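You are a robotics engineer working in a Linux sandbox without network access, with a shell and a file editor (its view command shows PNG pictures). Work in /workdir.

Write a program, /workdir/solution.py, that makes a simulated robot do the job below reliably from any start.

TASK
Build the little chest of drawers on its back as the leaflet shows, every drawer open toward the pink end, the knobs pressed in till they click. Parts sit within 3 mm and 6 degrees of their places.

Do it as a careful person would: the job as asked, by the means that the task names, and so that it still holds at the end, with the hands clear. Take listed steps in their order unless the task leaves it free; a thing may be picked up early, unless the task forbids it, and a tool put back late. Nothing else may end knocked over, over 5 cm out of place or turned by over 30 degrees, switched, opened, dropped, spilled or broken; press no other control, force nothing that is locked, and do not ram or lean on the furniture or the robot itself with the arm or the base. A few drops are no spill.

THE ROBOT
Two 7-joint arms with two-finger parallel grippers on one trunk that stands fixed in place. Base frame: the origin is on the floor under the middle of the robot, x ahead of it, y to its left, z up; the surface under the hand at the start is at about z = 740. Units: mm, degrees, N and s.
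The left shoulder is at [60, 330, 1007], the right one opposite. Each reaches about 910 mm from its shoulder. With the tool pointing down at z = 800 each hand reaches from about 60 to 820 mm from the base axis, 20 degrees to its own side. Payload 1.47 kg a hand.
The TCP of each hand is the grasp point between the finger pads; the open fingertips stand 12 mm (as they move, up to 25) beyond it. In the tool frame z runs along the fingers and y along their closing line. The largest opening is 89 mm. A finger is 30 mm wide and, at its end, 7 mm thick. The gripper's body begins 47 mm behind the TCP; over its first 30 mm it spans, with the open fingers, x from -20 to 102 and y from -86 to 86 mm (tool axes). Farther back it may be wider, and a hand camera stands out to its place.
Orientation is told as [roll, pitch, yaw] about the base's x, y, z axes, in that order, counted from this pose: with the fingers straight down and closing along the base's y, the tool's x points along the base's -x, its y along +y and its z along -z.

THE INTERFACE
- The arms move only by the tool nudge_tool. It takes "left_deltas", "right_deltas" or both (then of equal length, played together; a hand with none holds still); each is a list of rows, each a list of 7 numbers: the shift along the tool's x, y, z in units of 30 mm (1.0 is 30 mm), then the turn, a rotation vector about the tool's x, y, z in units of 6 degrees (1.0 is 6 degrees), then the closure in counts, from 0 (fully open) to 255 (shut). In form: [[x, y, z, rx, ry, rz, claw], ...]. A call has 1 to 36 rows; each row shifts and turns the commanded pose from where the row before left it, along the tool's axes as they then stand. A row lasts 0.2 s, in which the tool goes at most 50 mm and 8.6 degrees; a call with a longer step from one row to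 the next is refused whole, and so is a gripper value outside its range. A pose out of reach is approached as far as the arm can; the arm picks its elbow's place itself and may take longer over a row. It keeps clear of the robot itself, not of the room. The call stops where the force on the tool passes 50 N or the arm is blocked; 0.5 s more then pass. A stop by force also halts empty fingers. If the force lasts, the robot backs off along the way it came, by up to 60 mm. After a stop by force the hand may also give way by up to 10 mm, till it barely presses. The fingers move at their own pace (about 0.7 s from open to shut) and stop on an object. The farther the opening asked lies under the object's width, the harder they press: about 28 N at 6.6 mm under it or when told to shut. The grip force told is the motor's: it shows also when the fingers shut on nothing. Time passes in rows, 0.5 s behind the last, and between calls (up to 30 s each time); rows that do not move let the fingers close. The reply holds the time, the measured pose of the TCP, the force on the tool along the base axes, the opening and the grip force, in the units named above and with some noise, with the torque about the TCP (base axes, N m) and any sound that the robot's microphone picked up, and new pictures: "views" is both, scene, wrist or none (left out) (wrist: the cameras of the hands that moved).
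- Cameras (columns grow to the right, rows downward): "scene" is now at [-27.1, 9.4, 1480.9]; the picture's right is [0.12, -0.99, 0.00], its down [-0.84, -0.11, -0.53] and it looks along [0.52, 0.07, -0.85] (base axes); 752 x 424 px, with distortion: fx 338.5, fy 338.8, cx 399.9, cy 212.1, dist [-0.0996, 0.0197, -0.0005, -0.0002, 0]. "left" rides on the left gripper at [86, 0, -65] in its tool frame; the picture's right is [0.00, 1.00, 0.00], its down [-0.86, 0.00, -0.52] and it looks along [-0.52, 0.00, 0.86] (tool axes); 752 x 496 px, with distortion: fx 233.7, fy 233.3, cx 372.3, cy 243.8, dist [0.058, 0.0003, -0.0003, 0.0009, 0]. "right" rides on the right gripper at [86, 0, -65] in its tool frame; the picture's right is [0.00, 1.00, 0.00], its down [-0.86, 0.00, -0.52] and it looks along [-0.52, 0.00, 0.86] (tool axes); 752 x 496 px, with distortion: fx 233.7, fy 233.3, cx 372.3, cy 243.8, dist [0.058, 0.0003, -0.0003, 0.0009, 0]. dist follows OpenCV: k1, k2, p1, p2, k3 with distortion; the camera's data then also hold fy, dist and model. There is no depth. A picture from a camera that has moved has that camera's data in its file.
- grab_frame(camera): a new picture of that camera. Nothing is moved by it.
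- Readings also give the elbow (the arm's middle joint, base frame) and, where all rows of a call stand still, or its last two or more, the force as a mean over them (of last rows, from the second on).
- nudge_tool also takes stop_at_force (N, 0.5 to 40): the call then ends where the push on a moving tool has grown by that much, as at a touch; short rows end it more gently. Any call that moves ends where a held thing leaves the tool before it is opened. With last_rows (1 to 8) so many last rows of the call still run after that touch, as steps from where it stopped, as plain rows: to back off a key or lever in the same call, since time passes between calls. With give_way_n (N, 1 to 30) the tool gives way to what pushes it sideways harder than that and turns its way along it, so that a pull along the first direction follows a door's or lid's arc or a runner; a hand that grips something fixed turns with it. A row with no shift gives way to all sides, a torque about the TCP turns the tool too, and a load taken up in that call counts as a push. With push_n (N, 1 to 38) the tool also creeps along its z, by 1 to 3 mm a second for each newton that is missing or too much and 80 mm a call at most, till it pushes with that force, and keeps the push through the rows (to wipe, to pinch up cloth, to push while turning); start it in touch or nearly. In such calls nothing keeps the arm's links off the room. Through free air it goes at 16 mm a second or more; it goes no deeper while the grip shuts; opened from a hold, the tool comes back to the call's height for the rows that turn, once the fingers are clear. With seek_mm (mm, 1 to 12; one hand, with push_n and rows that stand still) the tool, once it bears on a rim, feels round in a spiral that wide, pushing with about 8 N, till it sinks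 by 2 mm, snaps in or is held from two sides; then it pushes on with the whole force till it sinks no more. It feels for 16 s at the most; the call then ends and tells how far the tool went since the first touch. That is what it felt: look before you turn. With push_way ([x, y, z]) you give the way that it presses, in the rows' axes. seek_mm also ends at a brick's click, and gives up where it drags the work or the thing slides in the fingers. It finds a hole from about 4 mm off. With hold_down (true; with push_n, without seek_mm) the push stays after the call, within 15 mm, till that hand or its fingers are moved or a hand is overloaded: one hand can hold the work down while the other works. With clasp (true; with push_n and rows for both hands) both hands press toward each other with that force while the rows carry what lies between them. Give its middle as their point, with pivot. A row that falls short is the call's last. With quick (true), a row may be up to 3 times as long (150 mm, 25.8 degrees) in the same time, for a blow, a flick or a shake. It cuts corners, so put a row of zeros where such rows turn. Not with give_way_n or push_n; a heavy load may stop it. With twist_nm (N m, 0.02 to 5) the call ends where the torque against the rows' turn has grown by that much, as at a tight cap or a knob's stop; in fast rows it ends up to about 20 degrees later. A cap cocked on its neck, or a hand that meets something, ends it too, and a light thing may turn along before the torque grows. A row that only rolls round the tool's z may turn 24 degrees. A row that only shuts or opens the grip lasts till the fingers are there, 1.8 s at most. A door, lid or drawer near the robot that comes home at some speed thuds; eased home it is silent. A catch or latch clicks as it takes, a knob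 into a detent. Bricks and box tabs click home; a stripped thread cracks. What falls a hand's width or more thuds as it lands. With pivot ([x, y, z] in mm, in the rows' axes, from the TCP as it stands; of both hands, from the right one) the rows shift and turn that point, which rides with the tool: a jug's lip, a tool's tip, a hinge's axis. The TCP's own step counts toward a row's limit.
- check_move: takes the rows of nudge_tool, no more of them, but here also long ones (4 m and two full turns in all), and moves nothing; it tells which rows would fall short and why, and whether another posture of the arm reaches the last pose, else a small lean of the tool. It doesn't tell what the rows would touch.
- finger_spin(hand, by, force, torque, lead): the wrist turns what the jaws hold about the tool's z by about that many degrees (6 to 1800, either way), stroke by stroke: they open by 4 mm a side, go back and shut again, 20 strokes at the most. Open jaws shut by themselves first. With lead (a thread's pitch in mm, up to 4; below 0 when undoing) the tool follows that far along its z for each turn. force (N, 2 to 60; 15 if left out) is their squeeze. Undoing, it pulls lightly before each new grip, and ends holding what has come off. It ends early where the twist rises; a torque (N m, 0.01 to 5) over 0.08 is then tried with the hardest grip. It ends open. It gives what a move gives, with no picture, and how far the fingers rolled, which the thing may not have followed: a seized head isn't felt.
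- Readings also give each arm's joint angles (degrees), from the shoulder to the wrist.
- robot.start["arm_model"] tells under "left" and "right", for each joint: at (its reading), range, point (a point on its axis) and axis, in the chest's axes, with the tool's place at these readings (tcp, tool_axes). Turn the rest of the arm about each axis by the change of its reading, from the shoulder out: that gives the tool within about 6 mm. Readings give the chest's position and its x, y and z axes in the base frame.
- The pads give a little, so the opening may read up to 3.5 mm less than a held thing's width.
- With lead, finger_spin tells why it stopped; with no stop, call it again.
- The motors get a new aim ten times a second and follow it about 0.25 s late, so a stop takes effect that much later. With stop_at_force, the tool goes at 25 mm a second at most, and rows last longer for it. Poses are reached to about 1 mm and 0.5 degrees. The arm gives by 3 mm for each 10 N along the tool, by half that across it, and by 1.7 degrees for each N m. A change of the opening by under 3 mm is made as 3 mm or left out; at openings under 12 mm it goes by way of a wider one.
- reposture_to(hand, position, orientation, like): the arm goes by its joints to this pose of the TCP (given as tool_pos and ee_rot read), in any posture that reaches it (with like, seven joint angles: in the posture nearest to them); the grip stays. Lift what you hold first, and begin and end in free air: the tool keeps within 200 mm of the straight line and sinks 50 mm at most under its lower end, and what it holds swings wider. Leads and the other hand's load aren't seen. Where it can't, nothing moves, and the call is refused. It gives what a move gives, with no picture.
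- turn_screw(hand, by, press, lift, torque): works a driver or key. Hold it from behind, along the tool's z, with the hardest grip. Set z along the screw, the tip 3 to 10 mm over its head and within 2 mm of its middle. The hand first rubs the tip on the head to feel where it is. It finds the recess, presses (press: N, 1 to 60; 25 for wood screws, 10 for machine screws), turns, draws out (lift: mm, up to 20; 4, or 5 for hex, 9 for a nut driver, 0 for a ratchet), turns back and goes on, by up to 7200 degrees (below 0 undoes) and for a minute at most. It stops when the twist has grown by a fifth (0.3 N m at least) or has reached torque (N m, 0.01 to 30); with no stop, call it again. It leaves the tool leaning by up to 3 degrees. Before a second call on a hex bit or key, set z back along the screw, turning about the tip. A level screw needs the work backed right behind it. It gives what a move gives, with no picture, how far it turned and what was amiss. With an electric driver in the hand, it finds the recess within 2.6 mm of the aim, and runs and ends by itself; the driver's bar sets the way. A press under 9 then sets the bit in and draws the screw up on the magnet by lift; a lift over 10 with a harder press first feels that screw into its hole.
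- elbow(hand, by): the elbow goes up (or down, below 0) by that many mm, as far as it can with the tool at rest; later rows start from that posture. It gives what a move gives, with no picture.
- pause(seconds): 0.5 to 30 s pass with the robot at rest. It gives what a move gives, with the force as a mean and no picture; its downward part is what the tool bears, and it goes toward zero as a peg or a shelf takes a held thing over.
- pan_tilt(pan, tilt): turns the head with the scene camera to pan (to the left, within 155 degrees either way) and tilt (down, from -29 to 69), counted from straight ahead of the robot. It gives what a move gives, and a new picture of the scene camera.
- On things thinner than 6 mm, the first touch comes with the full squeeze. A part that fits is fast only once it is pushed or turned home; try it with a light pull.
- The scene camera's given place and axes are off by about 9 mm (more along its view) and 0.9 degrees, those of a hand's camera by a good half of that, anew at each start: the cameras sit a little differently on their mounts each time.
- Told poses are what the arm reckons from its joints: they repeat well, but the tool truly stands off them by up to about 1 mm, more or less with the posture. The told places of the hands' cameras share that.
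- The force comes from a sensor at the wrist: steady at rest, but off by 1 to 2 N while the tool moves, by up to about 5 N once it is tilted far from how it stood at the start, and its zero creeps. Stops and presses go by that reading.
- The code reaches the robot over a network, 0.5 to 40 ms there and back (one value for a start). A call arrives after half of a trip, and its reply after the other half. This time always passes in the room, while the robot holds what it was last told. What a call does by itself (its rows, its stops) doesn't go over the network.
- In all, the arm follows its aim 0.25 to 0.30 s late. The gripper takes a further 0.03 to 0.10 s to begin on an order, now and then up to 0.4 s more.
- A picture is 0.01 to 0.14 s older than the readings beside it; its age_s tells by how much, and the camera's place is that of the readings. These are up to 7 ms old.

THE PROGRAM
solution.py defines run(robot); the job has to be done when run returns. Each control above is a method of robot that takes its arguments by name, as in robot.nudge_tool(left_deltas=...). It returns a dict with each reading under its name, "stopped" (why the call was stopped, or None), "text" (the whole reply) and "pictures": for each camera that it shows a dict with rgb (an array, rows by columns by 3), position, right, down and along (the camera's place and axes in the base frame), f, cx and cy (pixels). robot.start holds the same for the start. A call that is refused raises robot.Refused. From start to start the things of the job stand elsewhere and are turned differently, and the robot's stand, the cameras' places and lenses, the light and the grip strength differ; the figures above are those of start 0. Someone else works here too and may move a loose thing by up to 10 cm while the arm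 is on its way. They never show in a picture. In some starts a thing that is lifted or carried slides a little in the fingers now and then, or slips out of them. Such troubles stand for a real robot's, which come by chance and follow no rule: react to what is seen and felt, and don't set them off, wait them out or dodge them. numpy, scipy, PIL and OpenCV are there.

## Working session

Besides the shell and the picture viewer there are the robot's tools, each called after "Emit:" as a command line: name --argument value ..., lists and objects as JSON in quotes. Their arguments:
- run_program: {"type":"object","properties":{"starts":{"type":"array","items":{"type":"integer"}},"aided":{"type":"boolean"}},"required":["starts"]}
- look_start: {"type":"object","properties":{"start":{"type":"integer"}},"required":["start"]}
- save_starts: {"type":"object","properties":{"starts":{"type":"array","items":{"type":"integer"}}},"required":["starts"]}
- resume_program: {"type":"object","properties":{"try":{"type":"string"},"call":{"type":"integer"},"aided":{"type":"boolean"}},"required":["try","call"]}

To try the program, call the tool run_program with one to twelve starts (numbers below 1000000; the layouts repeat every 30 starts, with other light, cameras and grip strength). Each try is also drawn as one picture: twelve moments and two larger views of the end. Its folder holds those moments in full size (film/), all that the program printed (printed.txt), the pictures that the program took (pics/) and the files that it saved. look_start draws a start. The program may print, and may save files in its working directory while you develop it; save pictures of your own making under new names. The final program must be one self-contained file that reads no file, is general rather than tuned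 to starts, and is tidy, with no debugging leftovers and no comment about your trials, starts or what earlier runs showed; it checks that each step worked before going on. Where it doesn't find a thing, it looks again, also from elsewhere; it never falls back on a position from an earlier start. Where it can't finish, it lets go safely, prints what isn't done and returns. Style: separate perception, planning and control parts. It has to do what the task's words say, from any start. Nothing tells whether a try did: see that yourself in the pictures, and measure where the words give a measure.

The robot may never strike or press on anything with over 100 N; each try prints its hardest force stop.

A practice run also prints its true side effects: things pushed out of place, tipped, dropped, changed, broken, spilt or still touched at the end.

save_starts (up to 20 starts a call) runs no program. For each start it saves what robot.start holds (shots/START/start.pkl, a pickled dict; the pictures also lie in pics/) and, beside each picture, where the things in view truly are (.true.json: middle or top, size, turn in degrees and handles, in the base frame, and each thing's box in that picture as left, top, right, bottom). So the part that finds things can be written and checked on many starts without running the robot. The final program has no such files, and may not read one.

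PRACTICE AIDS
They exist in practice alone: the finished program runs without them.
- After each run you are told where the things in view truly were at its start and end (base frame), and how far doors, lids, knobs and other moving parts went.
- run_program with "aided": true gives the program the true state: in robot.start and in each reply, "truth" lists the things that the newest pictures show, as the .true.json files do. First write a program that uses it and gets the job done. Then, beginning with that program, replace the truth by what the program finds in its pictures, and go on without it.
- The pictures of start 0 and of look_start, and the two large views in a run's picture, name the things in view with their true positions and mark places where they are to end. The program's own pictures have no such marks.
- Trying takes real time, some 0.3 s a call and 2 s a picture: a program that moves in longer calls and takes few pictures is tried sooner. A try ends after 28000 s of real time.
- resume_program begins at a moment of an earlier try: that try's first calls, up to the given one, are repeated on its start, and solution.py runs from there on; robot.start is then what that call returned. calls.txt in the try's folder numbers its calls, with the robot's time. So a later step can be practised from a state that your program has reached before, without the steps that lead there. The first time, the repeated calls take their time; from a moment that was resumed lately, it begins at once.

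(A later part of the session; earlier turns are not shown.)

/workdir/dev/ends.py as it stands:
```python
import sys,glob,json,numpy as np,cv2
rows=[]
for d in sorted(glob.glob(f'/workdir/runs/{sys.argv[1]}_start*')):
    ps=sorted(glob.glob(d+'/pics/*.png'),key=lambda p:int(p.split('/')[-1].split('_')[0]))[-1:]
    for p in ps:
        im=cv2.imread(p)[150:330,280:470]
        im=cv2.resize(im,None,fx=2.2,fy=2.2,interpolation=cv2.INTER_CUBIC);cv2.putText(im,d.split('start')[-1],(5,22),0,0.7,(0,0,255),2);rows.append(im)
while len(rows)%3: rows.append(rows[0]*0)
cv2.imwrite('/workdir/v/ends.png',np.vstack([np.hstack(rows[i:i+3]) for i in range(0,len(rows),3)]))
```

Emit:
run_program --starts '[213,214,215,216,217,218]'

```text
start 213: the program ran to its end; ended at 1412 s after 825 calls; force stops 0; side effects: none; picture: runs/083_start213/film.png
truly, at the start (base frame, mm): gold chest back middle [508.0, 102.0, 748.0], turned -98.0 degrees; blue chest sleeve middle [393.0, 272.0, 770.0], turned 80.0 degrees; two-slot divider middle [539.0, 300.0, 776.0], turned -90.0 degrees; one-slot divider middle [576.0, 300.0, 776.0], turned -90.0 degrees; one-slot divider middle [612.0, 300.0, 776.0], turned -90.0 degrees; pink little drawer middle [363.0, -14.0, 770.0], turned -88.0 degrees; pink little drawer middle [464.0, -27.0, 770.0], turned -66.0 degrees; white little drawer middle [391.0, -89.0, 770.0], turned 5.0 degrees; white little drawer middle [476.0, -132.0, 770.0], turned -76.0 degrees; teal little drawer middle [303.0, -146.0, 770.0], turned -103.0 degrees; teal little drawer middle [410.0, -168.0, 770.0], turned -91.0 degrees; drawer knob middle [709.0, -242.0, 747.0], turned -48.0 degrees; drawer knob middle [552.0, -19.0, 747.0], turned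 -88.0 degrees; drawer knob middle [552.0, 204.0, 747.0], turned -10.0 degrees; drawer knob middle [463.0, -237.0, 747.0], turned -28.0 degrees; drawer knob middle [649.0, 28.0, 747.0], turned -68.0 degrees
truly, at the end (base frame, mm): gold chest back middle [514.0, 103.0, 748.0], turned -98.0 degrees; blue chest sleeve middle [514.0, 103.0, 773.0], turned 82.0 degrees; two-slot divider middle [514.0, 103.0, 773.0], turned -8.0 degrees; one-slot divider middle [536.0, 100.0, 773.0], turned 82.0 degrees; one-slot divider middle [493.0, 106.0, 773.0], turned -98.0 degrees; pink little drawer middle [562.0, 126.0, 773.0], turned 82.0 degrees; pink little drawer middle [553.0, 67.0, 773.0], turned 82.0 degrees; white little drawer middle [511.0, 75.0, 773.0], turned 82.0 degrees; white little drawer middle [519.0, 133.0, 773.0], turned 82.0 degrees; teal little drawer middle [467.0, 80.0, 773.0], turned 82.0 degrees; teal little drawer middle [476.0, 139.0, 773.0], turned 82.0 degrees; drawer knob middle [519.0, 133.0, 808.0], turned 147.0 degrees; drawer knob middle [553.0, 67.0, 808.0], turned -121.0 degrees; drawer knob middle [476.0, 139.0, 808.0], turned 127.0 degrees; drawer knob middle [467.0, 80.0, 808.0], turned 134.0 degrees; drawer knob middle [562.0, 126.0, 808.0], turned 133.0 degrees
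Setback: the long divider does not go in
Setback: the left arm was stopped on its way: stopped (left hand): the held thing left the tool; the commanded pose is now the measured one
Setback: the knob does not lie as expected
The chest is built.

start 214: the program ran to its end; ended at 1181 s after 693 calls; force stops 0; side effects: none; picture: runs/083_start214/film.png
truly, at the start (base frame, mm): gold chest back middle [512.0, 169.0, 748.0], turned 99.0 degrees; blue chest sleeve middle [428.0, 375.0, 770.0], turned -110.0 degrees; two-slot divider middle [589.0, 350.0, 776.0], turned -90.0 degrees; one-slot divider middle [626.0, 350.0, 776.0], turned -90.0 degrees; one-slot divider middle [662.0, 350.0, 776.0], turned -90.0 degrees; pink little drawer middle [409.0, 2.0, 770.0], turned -100.0 degrees; pink little drawer middle [520.0, -1.0, 770.0], turned -86.0 degrees; white little drawer middle [435.0, -73.0, 770.0], turned -90.0 degrees; white little drawer middle [500.0, -92.0, 770.0], turned -92.0 degrees; teal little drawer middle [437.0, -179.0, 770.0], turned 31.0 degrees; teal little drawer middle [550.0, -193.0, 770.0], turned 26.0 degrees; drawer knob middle [612.0, -68.0, 747.0], turned 156.0 degrees; drawer knob middle [645.0, 91.0, 747.0], turned -95.0 degrees; drawer knob middle [709.0, -151.0, 747.0], turned 41.0 degrees; drawer knob middle [723.0, -108.0, 747.0], turned 106.0 degrees; drawer knob middle [695.0, -57.0, 747.0], turned -107.0 degrees
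truly, at the end (base frame, mm): gold chest back middle [514.0, 172.0, 748.0], turned 99.0 degrees; blue chest sleeve middle [515.0, 172.0, 773.0], turned -81.0 degrees; two-slot divider middle [515.0, 172.0, 773.0], turned -171.0 degrees; one-slot divider middle [536.0, 175.0, 773.0], turned -81.0 degrees; one-slot divider middle [494.0, 168.0, 773.0], turned 99.0 degrees; pink little drawer middle [553.0, 208.0, 773.0], turned 99.0 degrees; pink little drawer middle [562.0, 148.0, 773.0], turned 99.0 degrees; white little drawer middle [520.0, 144.0, 773.0], turned 99.0 degrees; white little drawer middle [512.0, 201.0, 773.0], turned 99.0 degrees; teal little drawer middle [478.0, 136.0, 773.0], turned 99.0 degrees; teal little drawer middle [468.0, 194.0, 773.0], turned 99.0 degrees; drawer knob middle [468.0, 194.0, 808.0], turned -114.0 degrees; drawer knob middle [478.0, 136.0, 808.0], turned -39.0 degrees; drawer knob middle [512.0, 201.0, 808.0], turned 161.0 degrees; drawer knob middle [553.0, 208.0, 808.0], turned -82.0 degrees; drawer knob middle [520.0, 144.0, 808.0], turned -87.0 degrees
Setback: the white drawer does not lie as expected
The chest is built.

start 215: the program ran to its end; ended at 954 s after 547 calls; force stops 0; side effects: none; picture: runs/083_start215/film.png
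truly, at the start (base frame, mm): gold chest back middle [520.0, 100.0, 748.0], turned -107.0 degrees; blue chest sleeve middle [408.0, 307.0, 770.0], turned -73.0 degrees; two-slot divider middle [539.0, 300.0, 776.0], turned -90.0 degrees; one-slot divider middle [576.0, 300.0, 776.0], turned -90.0 degrees; one-slot divider middle [612.0, 300.0, 776.0], turned -90.0 degrees; pink little drawer middle [384.0, 11.0, 770.0], turned -122.0 degrees; pink little drawer middle [473.0, -39.0, 770.0], turned 79.0 degrees; white little drawer middle [310.0, -64.0, 770.0], turned 173.0 degrees; white little drawer middle [433.0, -122.0, 770.0], turned -90.0 degrees; teal little drawer middle [429.0, -268.0, 770.0], turned 175.0 degrees; teal little drawer middle [512.0, -181.0, 770.0], turned 119.0 degrees; drawer knob middle [531.0, -54.0, 747.0], turned 21.0 degrees; drawer knob middle [519.0, -262.0, 747.0], turned 19.0 degrees; drawer knob middle [636.0, -240.0, 747.0], turned 1.0 degrees; drawer knob middle [521.0, -120.0, 747.0], turned 50.0 degrees; drawer knob middle [661.0, -201.0, 747.0], turned 57.0 degrees
truly, at the end (base frame, mm): gold chest back middle [523.0, 100.0, 748.0], turned -107.0 degrees; blue chest sleeve middle [524.0, 100.0, 773.0], turned -107.0 degrees; two-slot divider middle [524.0, 100.0, 773.0], turned -17.0 degrees; one-slot divider middle [503.0, 106.0, 773.0], turned -107.0 degrees; one-slot divider middle [544.0, 93.0, 773.0], turned 73.0 degrees; pink little drawer middle [557.0, 58.0, 773.0], turned 73.0 degrees; pink little drawer middle [574.0, 114.0, 773.0], turned 73.0 degrees; white little drawer middle [515.0, 72.0, 773.0], turned 73.0 degrees; white little drawer middle [532.0, 129.0, 773.0], turned 73.0 degrees; teal little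 drawer middle [474.0, 84.0, 773.0], turned 72.0 degrees; teal little drawer middle [492.0, 141.0, 773.0], turned 72.0 degrees; drawer knob middle [557.0, 58.0, 808.0], turned -108.0 degrees; drawer knob middle [492.0, 141.0, 808.0], turned 147.0 degrees; drawer knob middle [515.0, 72.0, 808.0], turned -122.0 degrees; drawer knob middle [574.0, 114.0, 808.0], turned -105.0 degrees; drawer knob middle [532.0, 129.0, 808.0], turned 150.0 degrees
The chest is built.

start 216: the program ran to its end; ended at 1254 s after 714 calls; force stops 0; side effects: none; picture: runs/083_start216/film.png
truly, at the start (base frame, mm): gold chest back middle [495.0, 86.0, 748.0], turned -96.0 degrees; blue chest sleeve middle [378.0, 324.0, 770.0], turned 84.0 degrees; two-slot divider middle [539.0, 300.0, 776.0], turned -90.0 degrees; one-slot divider middle [576.0, 300.0, 776.0], turned -90.0 degrees; one-slot divider middle [612.0, 300.0, 776.0], turned -90.0 degrees; pink little drawer middle [309.0, 19.0, 770.0], turned -95.0 degrees; pink little drawer middle [456.0, -36.0, 770.0], turned -70.0 degrees; white little drawer middle [327.0, -85.0, 770.0], turned -17.0 degrees; white little drawer middle [459.0, -129.0, 770.0], turned 28.0 degrees; teal little drawer middle [350.0, -190.0, 770.0], turned 159.0 degrees; teal little drawer middle [492.0, -218.0, 770.0], turned -96.0 degrees; drawer knob middle [634.0, 169.0, 747.0], turned 82.0 degrees; drawer knob middle [613.0, 34.0, 747.0], turned 9.0 degrees; drawer knob middle [480.0, 197.0, 747.0], turned 120.0 degrees; drawer knob middle [544.0, -177.0, 747.0], turned 62.0 degrees; drawer knob middle [655.0, -204.0, 747.0], turned -153.0 degrees
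truly, at the end (base frame, mm): gold chest back middle [502.0, 76.0, 748.0], turned -93.0 degrees; blue chest sleeve middle [503.0, 75.0, 773.0], turned 87.0 degrees; two-slot divider middle [503.0, 75.0, 773.0], turned -2.0 degrees; one-slot divider middle [481.0, 76.0, 773.0], turned -93.0 degrees; one-slot divider middle [524.0, 74.0, 773.0], turned -93.0 degrees; pink little drawer middle [547.0, 103.0, 773.0], turned 87.0 degrees; pink little drawer middle [544.0, 44.0, 773.0], turned 88.0 degrees; white little drawer middle [502.0, 44.0, 773.0], turned 87.0 degrees; white little drawer middle [504.0, 106.0, 773.0], turned 88.0 degrees; teal little drawer middle [459.0, 47.0, 773.0], turned 87.0 degrees; teal little drawer middle [461.0, 107.0, 773.0], turned 88.0 degrees; drawer knob middle [544.0, 44.0, 808.0], turned -106.0 degrees; drawer knob middle [502.0, 44.0, 808.0], turned -58.0 degrees; drawer knob middle [461.0, 107.0, 808.0], turned 98.0 degrees; drawer knob middle [547.0, 103.0, 808.0], turned -89.0 degrees; drawer knob middle [459.0, 47.0, 808.0], turned 131.0 degrees
Setback: the chest is not where it was
Setback: the fingers shut to 7.6 mm on the knob
The chest is built.

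start 217: the program ran to its end; ended at 1098 s after 608 calls; force stops 0; side effects: none; picture: runs/083_start217/film.png
truly, at the start (base frame, mm): gold chest back middle [359.0, 232.0, 748.0], turned -155.0 degrees; blue chest sleeve middle [356.0, 448.0, 770.0], turned -75.0 degrees; two-slot divider middle [489.0, 400.0, 776.0], turned -90.0 degrees; one-slot divider middle [526.0, 400.0, 776.0], turned -90.0 degrees; one-slot divider middle [562.0, 400.0, 776.0], turned -90.0 degrees; pink little drawer middle [291.0, 54.0, 770.0], turned -137.0 degrees; pink little drawer middle [421.0, 80.0, 770.0], turned -64.0 degrees; white little drawer middle [301.0, -32.0, 770.0], turned -80.0 degrees; white little drawer middle [456.0, -15.0, 770.0], turned 121.0 degrees; teal little drawer middle [417.0, -166.0, 770.0], turned -19.0 degrees; teal little drawer middle [462.0, -98.0, 770.0], turned 179.0 degrees; drawer knob middle [589.0, 100.0, 747.0], turned -43.0 degrees; drawer knob middle [693.0, -57.0, 747.0], turned -100.0 degrees; drawer knob middle [389.0, -70.0, 747.0], turned 6.0 degrees; drawer knob middle [515.0, -53.0, 747.0], turned -5.0 degrees; drawer knob middle [510.0, 192.0, 747.0], turned 33.0 degrees
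truly, at the end (base frame, mm): gold chest back middle [362.0, 232.0, 748.0], turned -155.0 degrees; blue chest sleeve middle [362.0, 232.0, 773.0], turned -155.0 degrees; two-slot divider middle [362.0, 232.0, 773.0], turned -65.0 degrees; one-slot divider middle [353.0, 252.0, 773.0], turned -155.0 degrees; one-slot divider middle [371.0, 212.0, 773.0], turned 25.0 degrees; pink little drawer middle [407.0, 206.0, 773.0], turned 25.0 degrees; pink little drawer middle [353.0, 181.0, 773.0], turned 25.0 degrees; white little drawer middle [336.0, 220.0, 773.0], turned 25.0 degrees; white little drawer middle [389.0, 245.0, 773.0], turned 25.0 degrees; teal little drawer middle [370.0, 284.0, 773.0], turned 25.0 degrees; teal little drawer middle [317.0, 259.0, 773.0], turned 25.0 degrees; drawer knob middle [353.0, 181.0, 808.0], turned -55.0 degrees; drawer knob middle [317.0, 259.0, 808.0], turned -172.0 degrees; drawer knob middle [370.0, 284.0, 808.0], turned -155.0 degrees; drawer knob middle [389.0, 245.0, 808.0], turned -49.0 degrees; drawer knob middle [407.0, 206.0, 808.0], turned -58.0 degrees
Setback: the left hand was stopped: stopped in row 4 (left hand): the held thing left the tool; the commanded pose is now the measured one
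The chest is built.

start 218: the program ran to its end; ended at 1115 s after 637 calls; force stops 0; side effects: none; picture: runs/083_start218/film.png
truly, at the start (base frame, mm): gold chest back middle [653.0, 141.0, 748.0], turned -92.0 degrees; blue chest sleeve middle [495.0, 329.0, 770.0], turned 29.0 degrees; two-slot divider middle [639.0, 300.0, 776.0], turned -90.0 degrees; one-slot divider middle [676.0, 300.0, 776.0], turned -90.0 degrees; one-slot divider middle [712.0, 300.0, 776.0], turned -90.0 degrees; pink little drawer middle [405.0, 40.0, 770.0], turned -96.0 degrees; pink little drawer middle [520.0, 48.0, 770.0], turned -98.0 degrees; white little drawer middle [462.0, -61.0, 770.0], turned -127.0 degrees; white little drawer middle [601.0, -130.0, 770.0], turned 29.0 degrees; teal little drawer middle [496.0, -265.0, 770.0], turned -86.0 degrees; teal little drawer middle [453.0, -183.0, 770.0], turned -93.0 degrees; drawer knob middle [764.0, -268.0, 747.0], turned 49.0 degrees; drawer knob middle [828.0, -207.0, 747.0], turned 165.0 degrees; drawer knob middle [742.0, -103.0, 747.0], turned -173.0 degrees; drawer knob middle [741.0, -58.0, 747.0], turned 174.0 degrees; drawer knob middle [719.0, 29.0, 747.0], turned 99.0 degrees
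truly, at the end (base frame, mm): gold chest back middle [658.0, 140.0, 748.0], turned -91.0 degrees; blue chest sleeve middle [659.0, 141.0, 773.0], turned 89.0 degrees; two-slot divider middle [659.0, 141.0, 773.0], turned 179.0 degrees; one-slot divider middle [638.0, 141.0, 773.0], turned -91.0 degrees; one-slot divider middle [681.0, 140.0, 773.0], turned -91.0 degrees; pink little drawer middle [702.0, 110.0, 773.0], turned 89.0 degrees; pink little drawer middle [703.0, 169.0, 773.0], turned 89.0 degrees; white little drawer middle [659.0, 171.0, 773.0], turned 89.0 degrees; white little drawer middle [659.0, 112.0, 773.0], turned 89.0 degrees; teal little drawer middle [616.0, 111.0, 773.0], turned 89.0 degrees; teal little drawer middle [617.0, 172.0, 773.0], turned 89.0 degrees; drawer knob middle [617.0, 172.0, 808.0], turned 168.0 degrees; drawer knob middle [616.0, 111.0, 808.0], turned -108.0 degrees; drawer knob middle [659.0, 171.0, 808.0], turned -117.0 degrees; drawer knob middle [702.0, 110.0, 808.0], turned -117.0 degrees; drawer knob middle [659.0, 112.0, 808.0], turned -108.0 degrees
The chest is built.
```

```bash
cd /workdir && python3 dev/ends.py 082 && cp v/ends.png v/e1.png && python3 dev/ends.py 083 && python3 -c "
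import cv2,numpy as np
a,b=cv2.imread('v/e1.png'),cv2.imread('v/ends.png');cv2.imwrite('v/ends.png',cv2.resize(np.hstack([a,b]),None,fx=0.62,fy=0.62,interpolation=cv2.INTER_AREA))"
```

```text
(no output)
```

View /workdir/v/ends.png

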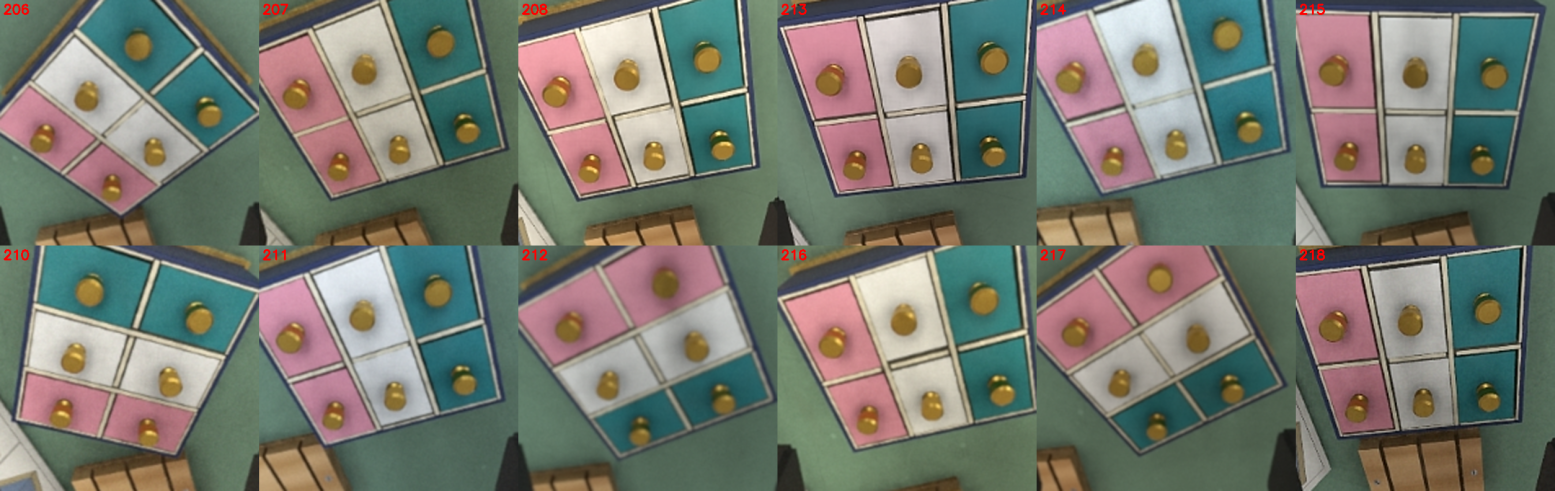

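View /workdir/runs/083_start216/film.png

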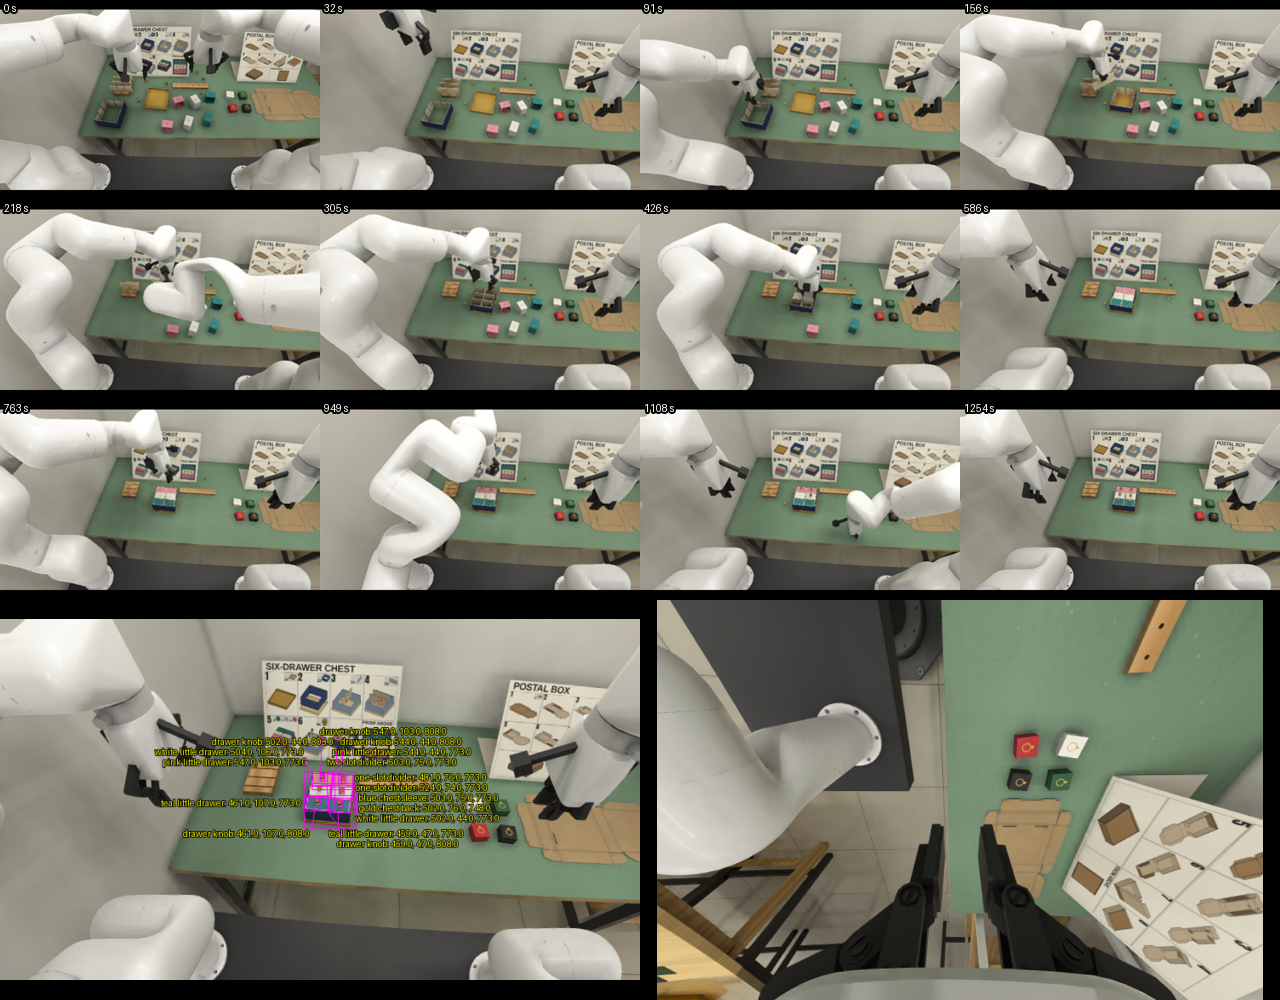

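```bash
cd /workdir && md5sum solution.py && wc -l solution.py && ls && ls dev | head -80
```

```text
c9a53fb5ec4386e4492695235eb8e2fb  solution.py
3196 solution.py
build.sh
cache
dev
pics
runs
shots
solution.py
src
start0
v
a1.py
a2.py
a3.py
base.py
brittle.py
c1.py
cov.py
cov2.py
cov3.py
divstat.py
edit.py
ends.py
final_candidate_1.py
g1.py
hdr.py
hops.sh
k15.py
k16.py
k174.pkl
last_dev_solution.py
lg.sh
m1.py
m2.py
m3.py
m4.py
m5.py
mk.sh
p1.py
p2.py
p3.py
p4.py
p5.py
p6.py
p7.py
p8.py
pv.py
q1.py
q2.py
q3.py
q4.py
q5.py
q6.py
q7.py
r1.py
r2.py
r3.py
r4.py
raw.py
solution_11of12.py
solution_12of12.py
solution_final_a.py
solution_final_b.py
solution_final_c.py
solution_final_d.py
solution_final_e.py
src_final_a
src_final_c
src_final_d
src_final_e
sum.sh
sv.py
t1.py
t2.py
t3.py
t4.py
t5.py
t6.py
tmp_t1.py
vt.py
x1.py
x2.py
x_common.py
x_flip.py
x_log.py
x_nohead.py
x_r164.py
x_r174.py
x_r179.py
x_rack.py
x_resume.py
```

Emit:
run_program --starts '[220,221,222,223,224,225]'

```text
start 220: the program ran to its end; ended at 1094 s after 607 calls; force stops 0; side effects: none; picture: runs/084_start220/film.png
truly, at the start (base frame, mm): gold chest back middle [550.0, 167.0, 748.0], turned -30.0 degrees; blue chest sleeve middle [476.0, 391.0, 770.0], turned 64.0 degrees; two-slot divider middle [589.0, 350.0, 776.0], turned -90.0 degrees; one-slot divider middle [626.0, 350.0, 776.0], turned -90.0 degrees; one-slot divider middle [662.0, 350.0, 776.0], turned -90.0 degrees; pink little drawer middle [373.0, 48.0, 770.0], turned -109.0 degrees; pink little drawer middle [455.0, 8.0, 770.0], turned -87.0 degrees; white little drawer middle [531.0, 18.0, 770.0], turned -88.0 degrees; white little drawer middle [478.0, -90.0, 770.0], turned -81.0 degrees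; teal little drawer middle [417.0, -218.0, 770.0], turned 72.0 degrees; teal little drawer middle [560.0, -173.0, 770.0], turned 179.0 degrees; drawer knob middle [544.0, -86.0, 747.0], turned -65.0 degrees; drawer knob middle [589.0, -2.0, 747.0], turned 166.0 degrees; drawer knob middle [669.0, 139.0, 747.0], turned -78.0 degrees; drawer knob middle [745.0, -190.0, 747.0], turned -1.0 degrees; drawer knob middle [820.0, -85.0, 747.0], turned -14.0 degrees
truly, at the end (base frame, mm): gold chest back middle [554.0, 168.0, 748.0], turned -30.0 degrees; blue chest sleeve middle [554.0, 168.0, 773.0], turned -30.0 degrees; two-slot divider middle [554.0, 168.0, 773.0], turned 60.0 degrees; one-slot divider middle [565.0, 187.0, 773.0], turned -30.0 degrees; one-slot divider middle [544.0, 149.0, 773.0], turned -30.0 degrees; pink little drawer middle [550.0, 221.0, 773.0], turned 150.0 degrees; pink little drawer middle [601.0, 190.0, 773.0], turned 150.0 degrees; white little drawer middle [579.0, 153.0, 773.0], turned 150.0 degrees; white little drawer middle [529.0, 183.0, 773.0], turned 150.0 degrees; teal little drawer middle [508.0, 146.0, 773.0], turned 150.0 degrees; teal little drawer middle [559.0, 117.0, 773.0], turned 150.0 degrees; drawer knob middle [601.0, 190.0, 808.0], turned -73.0 degrees; drawer knob middle [579.0, 153.0, 808.0], turned 150.0 degrees; drawer knob middle [550.0, 221.0, 808.0], turned -147.0 degrees; drawer knob middle [559.0, 117.0, 808.0], turned 153.0 degrees; drawer knob middle [529.0, 183.0, 808.0], turned 128.0 degrees
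The chest is built.

start 221: the program ran to its end; ended at 944 s after 549 calls; force stops 0; side effects: none; picture: runs/084_start221/film.png
truly, at the start (base frame, mm): gold chest back middle [450.0, 96.0, 748.0], turned -83.0 degrees; blue chest sleeve middle [378.0, 282.0, 770.0], turned 32.0 degrees; two-slot divider middle [539.0, 300.0, 776.0], turned -90.0 degrees; one-slot divider middle [576.0, 300.0, 776.0], turned -90.0 degrees; one-slot divider middle [612.0, 300.0, 776.0], turned -90.0 degrees; pink little drawer middle [305.0, -156.0, 770.0], turned 16.0 degrees; pink little drawer middle [491.0, -24.0, 770.0], turned 101.0 degrees; white little drawer middle [381.0, -138.0, 770.0], turned 96.0 degrees; white little drawer middle [398.0, -46.0, 770.0], turned -105.0 degrees; teal little drawer middle [402.0, -220.0, 770.0], turned 155.0 degrees; teal little drawer middle [459.0, -138.0, 770.0], turned 62.0 degrees; drawer knob middle [536.0, -173.0, 747.0], turned 44.0 degrees; drawer knob middle [541.0, -131.0, 747.0], turned 73.0 degrees; drawer knob middle [629.0, -83.0, 747.0], turned 154.0 degrees; drawer knob middle [490.0, -226.0, 747.0], turned -30.0 degrees; drawer knob middle [599.0, 88.0, 747.0], turned -149.0 degrees
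truly, at the end (base frame, mm): gold chest back middle [452.0, 98.0, 748.0], turned -84.0 degrees; blue chest sleeve middle [452.0, 97.0, 773.0], turned 96.0 degrees; two-slot divider middle [452.0, 98.0, 773.0], turned 6.0 degrees; one-slot divider middle [431.0, 95.0, 773.0], turned 96.0 degrees; one-slot divider middle [474.0, 100.0, 773.0], turned -84.0 degrees; pink little drawer middle [498.0, 73.0, 773.0], turned 97.0 degrees; pink little drawer middle [492.0, 132.0, 773.0], turned 96.0 degrees; white little drawer middle [450.0, 127.0, 773.0], turned 96.0 degrees; white little drawer middle [456.0, 68.0, 773.0], turned 95.0 degrees; teal little drawer middle [406.0, 122.0, 773.0], turned 97.0 degrees; teal little drawer middle [413.0, 63.0, 773.0], turned 96.0 degrees; drawer knob middle [450.0, 127.0, 808.0], turned -85.0 degrees; drawer knob middle [498.0, 73.0, 808.0], turned -98.0 degrees; drawer knob middle [456.0, 68.0, 808.0], turned -100.0 degrees; drawer knob middle [406.0, 122.0, 808.0], turned -81.0 degrees; drawer knob middle [413.0, 63.0, 808.0], turned -103.0 degrees
The chest is built.

start 222: the program ran to its end; ended at 948 s after 537 calls; force stops 0; side effects: none; picture: runs/084_start222/film.png
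truly, at the start (base frame, mm): gold chest back middle [510.0, 204.0, 748.0], turned 88.0 degrees; blue chest sleeve middle [447.0, 412.0, 770.0], turned 56.0 degrees; two-slot divider middle [589.0, 400.0, 776.0], turned -90.0 degrees; one-slot divider middle [626.0, 400.0, 776.0], turned -90.0 degrees; one-slot divider middle [662.0, 400.0, 776.0], turned -90.0 degrees; pink little drawer middle [434.0, 66.0, 770.0], turned -117.0 degrees; pink little drawer middle [552.0, 57.0, 770.0], turned -93.0 degrees; white little drawer middle [351.0, 77.0, 770.0], turned -87.0 degrees; white little drawer middle [491.0, -21.0, 770.0], turned -58.0 degrees; teal little drawer middle [401.0, -139.0, 770.0], turned -92.0 degrees; teal little drawer middle [595.0, -57.0, 770.0], turned 76.0 degrees; drawer knob middle [679.0, -22.0, 747.0], turned 139.0 degrees; drawer knob middle [630.0, 231.0, 747.0], turned 131.0 degrees; drawer knob middle [560.0, -180.0, 747.0], turned -102.0 degrees; drawer knob middle [497.0, -155.0, 747.0], turned -49.0 degrees; drawer knob middle [664.0, 109.0, 747.0], turned 28.0 degrees
truly, at the end (base frame, mm): gold chest back middle [512.0, 204.0, 748.0], turned 89.0 degrees; blue chest sleeve middle [512.0, 204.0, 773.0], turned 89.0 degrees; two-slot divider middle [512.0, 204.0, 773.0], turned 179.0 degrees; one-slot divider middle [534.0, 204.0, 773.0], turned -91.0 degrees; one-slot divider middle [491.0, 204.0, 773.0], turned 89.0 degrees; pink little drawer middle [555.0, 233.0, 773.0], turned 90.0 degrees; pink little drawer middle [556.0, 174.0, 773.0], turned 90.0 degrees; white little drawer middle [513.0, 234.0, 773.0], turned 90.0 degrees; white little drawer middle [512.0, 176.0, 773.0], turned 89.0 degrees; teal little drawer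 middle [471.0, 235.0, 773.0], turned 90.0 degrees; teal little drawer middle [469.0, 176.0, 773.0], turned 89.0 degrees; drawer knob middle [512.0, 176.0, 808.0], turned -66.0 degrees; drawer knob middle [471.0, 235.0, 808.0], turned -82.0 degrees; drawer knob middle [555.0, 233.0, 808.0], turned -89.0 degrees; drawer knob middle [513.0, 234.0, 808.0], turned -180.0 degrees; drawer knob middle [556.0, 174.0, 808.0], turned -111.0 degrees
Setback: the sleeve does not lie as expected
The chest is built.

start 223: the program ran to its end; ended at 1397 s after 773 calls; force stops 0; side effects: none; picture: runs/084_start223/film.png
truly, at the start (base frame, mm): gold chest back middle [484.0, 101.0, 748.0], turned 141.0 degrees; blue chest sleeve middle [347.0, 358.0, 770.0], turned 27.0 degrees; two-slot divider middle [489.0, 300.0, 776.0], turned -90.0 degrees; one-slot divider middle [526.0, 300.0, 776.0], turned -90.0 degrees; one-slot divider middle [562.0, 300.0, 776.0], turned -90.0 degrees; pink little drawer middle [319.0, 1.0, 770.0], turned -83.0 degrees; pink little drawer middle [478.0, -51.0, 770.0], turned 86.0 degrees; white little drawer middle [328.0, -101.0, 770.0], turned -142.0 degrees; white little drawer middle [446.0, -131.0, 770.0], turned -161.0 degrees; teal little drawer middle [301.0, -231.0, 770.0], turned -129.0 degrees; teal little drawer middle [382.0, -206.0, 770.0], turned -83.0 degrees; drawer knob middle [595.0, 256.0, 747.0], turned 120.0 degrees; drawer knob middle [505.0, -110.0, 747.0], turned -108.0 degrees; drawer knob middle [473.0, -189.0, 747.0], turned 40.0 degrees; drawer knob middle [402.0, -36.0, 747.0], turned 53.0 degrees; drawer knob middle [473.0, -271.0, 747.0], turned -45.0 degrees
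truly, at the end (base frame, mm): gold chest back middle [488.0, 101.0, 748.0], turned 141.0 degrees; blue chest sleeve middle [488.0, 101.0, 773.0], turned -39.0 degrees; two-slot divider middle [488.0, 101.0, 773.0], turned 51.0 degrees; one-slot divider middle [474.0, 84.0, 773.0], turned 141.0 degrees; one-slot divider middle [502.0, 118.0, 773.0], turned 141.0 degrees; pink little drawer middle [493.0, 153.0, 773.0], turned 141.0 degrees; pink little drawer middle [538.0, 116.0, 773.0], turned 141.0 degrees; white little drawer middle [464.0, 120.0, 773.0], turned 141.0 degrees; white little drawer middle [511.0, 84.0, 773.0], turned 141.0 degrees; teal little drawer middle [438.0, 86.0, 773.0], turned 141.0 degrees; teal little drawer middle [484.0, 49.0, 773.0], turned 141.0 degrees; drawer knob middle [464.0, 120.0, 808.0], turned 107.0 degrees; drawer knob middle [493.0, 153.0, 808.0], turned 173.0 degrees; drawer knob middle [438.0, 86.0, 808.0], turned -83.0 degrees; drawer knob middle [484.0, 49.0, 808.0], turned -82.0 degrees; drawer knob middle [511.0, 84.0, 808.0], turned 143.0 degrees
Setback: the chest is not where it was
Setback: the left arm has no free way back
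Setback: the teal drawer does not lie as expected
Setback: the knob does not find its hole
Setback: the knob does not find its hole
The chest is built.

start 224: the program ran to its end; ended at 1284 s after 702 calls; force stops 0; side effects: none; picture: runs/084_start224/film.png
truly, at the start (base frame, mm): gold chest back middle [597.0, 135.0, 748.0], turned 9.0 degrees; blue chest sleeve middle [462.0, 345.0, 770.0], turned -165.0 degrees; two-slot divider middle [639.0, 300.0, 776.0], turned -90.0 degrees; one-slot divider middle [676.0, 300.0, 776.0], turned -90.0 degrees; one-slot divider middle [712.0, 300.0, 776.0], turned -90.0 degrees; pink little drawer middle [427.0, 64.0, 770.0], turned -166.0 degrees; pink little drawer middle [627.0, -15.0, 770.0], turned -109.0 degrees; white little drawer middle [445.0, -24.0, 770.0], turned 25.0 degrees; white little drawer middle [491.0, -123.0, 770.0], turned -62.0 degrees; teal little drawer middle [501.0, -218.0, 770.0], turned 46.0 degrees; teal little drawer middle [588.0, -162.0, 770.0], turned 12.0 degrees; drawer knob middle [633.0, -83.0, 747.0], turned 54.0 degrees; drawer knob middle [565.0, -107.0, 747.0], turned -97.0 degrees; drawer knob middle [790.0, -151.0, 747.0], turned -174.0 degrees; drawer knob middle [530.0, 13.0, 747.0], turned 58.0 degrees; drawer knob middle [835.0, -211.0, 747.0], turned -178.0 degrees
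truly, at the end (base frame, mm): gold chest back middle [600.0, 135.0, 748.0], turned 9.0 degrees; blue chest sleeve middle [600.0, 134.0, 773.0], turned 9.0 degrees; two-slot divider middle [599.0, 134.0, 773.0], turned 99.0 degrees; one-slot divider middle [596.0, 155.0, 773.0], turned 9.0 degrees; one-slot divider middle [603.0, 113.0, 773.0], turned -171.0 degrees; pink little drawer middle [636.0, 95.0, 773.0], turned 9.0 degrees; pink little drawer middle [578.0, 87.0, 773.0], turned 9.0 degrees; white little drawer middle [570.0, 130.0, 773.0], turned 9.0 degrees; white little drawer middle [629.0, 138.0, 773.0], turned 8.0 degrees; teal little drawer middle [621.0, 181.0, 773.0], turned 8.0 degrees; teal little drawer middle [564.0, 172.0, 773.0], turned 9.0 degrees; drawer knob middle [629.0, 138.0, 808.0], turned -79.0 degrees; drawer knob middle [636.0, 95.0, 808.0], turned -121.0 degrees; drawer knob middle [570.0, 130.0, 808.0], turned -97.0 degrees; drawer knob middle [621.0, 181.0, 808.0], turned 106.0 degrees; drawer knob middle [578.0, 87.0, 808.0], turned -111.0 degrees
Setback: the teal drawer does not lie as expected
Setback: the knob does not lie as expected
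The chest is built.

start 225: the program ran to its end; ended at 1082 s after 626 calls; force stops 0; side effects: none; picture: runs/084_start225/film.png
truly, at the start (base frame, mm): gold chest back middle [536.0, 140.0, 748.0], turned 88.0 degrees; blue chest sleeve middle [427.0, 341.0, 770.0], turned -46.0 degrees; two-slot divider middle [589.0, 350.0, 776.0], turned -90.0 degrees; one-slot divider middle [626.0, 350.0, 776.0], turned -90.0 degrees; one-slot divider middle [662.0, 350.0, 776.0], turned -90.0 degrees; pink little drawer middle [365.0, -63.0, 770.0], turned 140.0 degrees; pink little drawer middle [424.0, 75.0, 770.0], turned -85.0 degrees; white little drawer middle [466.0, -34.0, 770.0], turned -75.0 degrees; white little drawer middle [551.0, -76.0, 770.0], turned -30.0 degrees; teal little drawer middle [445.0, -156.0, 770.0], turned 55.0 degrees; teal little drawer middle [578.0, -192.0, 770.0], turned -102.0 degrees; drawer knob middle [585.0, 2.0, 747.0], turned -33.0 degrees; drawer knob middle [548.0, 293.0, 747.0], turned -79.0 degrees; drawer knob middle [697.0, -150.0, 747.0], turned 33.0 degrees; drawer knob middle [655.0, 203.0, 747.0], turned 105.0 degrees; drawer knob middle [527.0, -235.0, 747.0], turned -179.0 degrees
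truly, at the end (base frame, mm): gold chest back middle [539.0, 141.0, 748.0], turned 88.0 degrees; blue chest sleeve middle [540.0, 141.0, 773.0], turned -92.0 degrees; two-slot divider middle [540.0, 141.0, 773.0], turned 178.0 degrees; one-slot divider middle [561.0, 140.0, 773.0], turned 88.0 degrees; one-slot divider middle [518.0, 141.0, 773.0], turned -92.0 degrees; pink little drawer middle [583.0, 109.0, 773.0], turned 88.0 degrees; pink little drawer middle [584.0, 168.0, 773.0], turned 88.0 degrees; white little drawer middle [539.0, 111.0, 773.0], turned 88.0 degrees; white little drawer middle [542.0, 170.0, 773.0], turned 88.0 degrees; teal little drawer middle [495.0, 113.0, 773.0], turned 88.0 degrees; teal little drawer middle [498.0, 173.0, 773.0], turned 88.0 degrees; drawer knob middle [542.0, 170.0, 808.0], turned 152.0 degrees; drawer knob middle [498.0, 173.0, 808.0], turned 133.0 degrees; drawer knob middle [584.0, 168.0, 808.0], turned -76.0 degrees; drawer knob middle [583.0, 109.0, 808.0], turned -116.0 degrees; drawer knob middle [495.0, 113.0, 808.0], turned 137.0 degrees
The chest is built.
```

```bash
cd /workdir && cat dev/ends.py && python3 dev/ends.py 084
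```

```text
import sys,glob,json,numpy as np,cv2
rows=[]
for d in sorted(glob.glob(f'/workdir/runs/{sys.argv[1]}_start*')):
    ps=sorted(glob.glob(d+'/pics/*.png'),key=lambda p:int(p.split('/')[-1].split('_')[0]))[-1:]
    for p in ps:
        im=cv2.imread(p)[150:330,280:470]
        im=cv2.resize(im,None,fx=2.2,fy=2.2,interpolation=cv2.INTER_CUBIC);cv2.putText(im,d.split('start')[-1],(5,22),0,0.7,(0,0,255),2);rows.append(im)
while len(rows)%3: rows.append(rows[0]*0)
cv2.imwrite('/workdir/v/ends.png',np.vstack([np.hstack(rows[i:i+3]) for i in range(0,len(rows),3)]))
```

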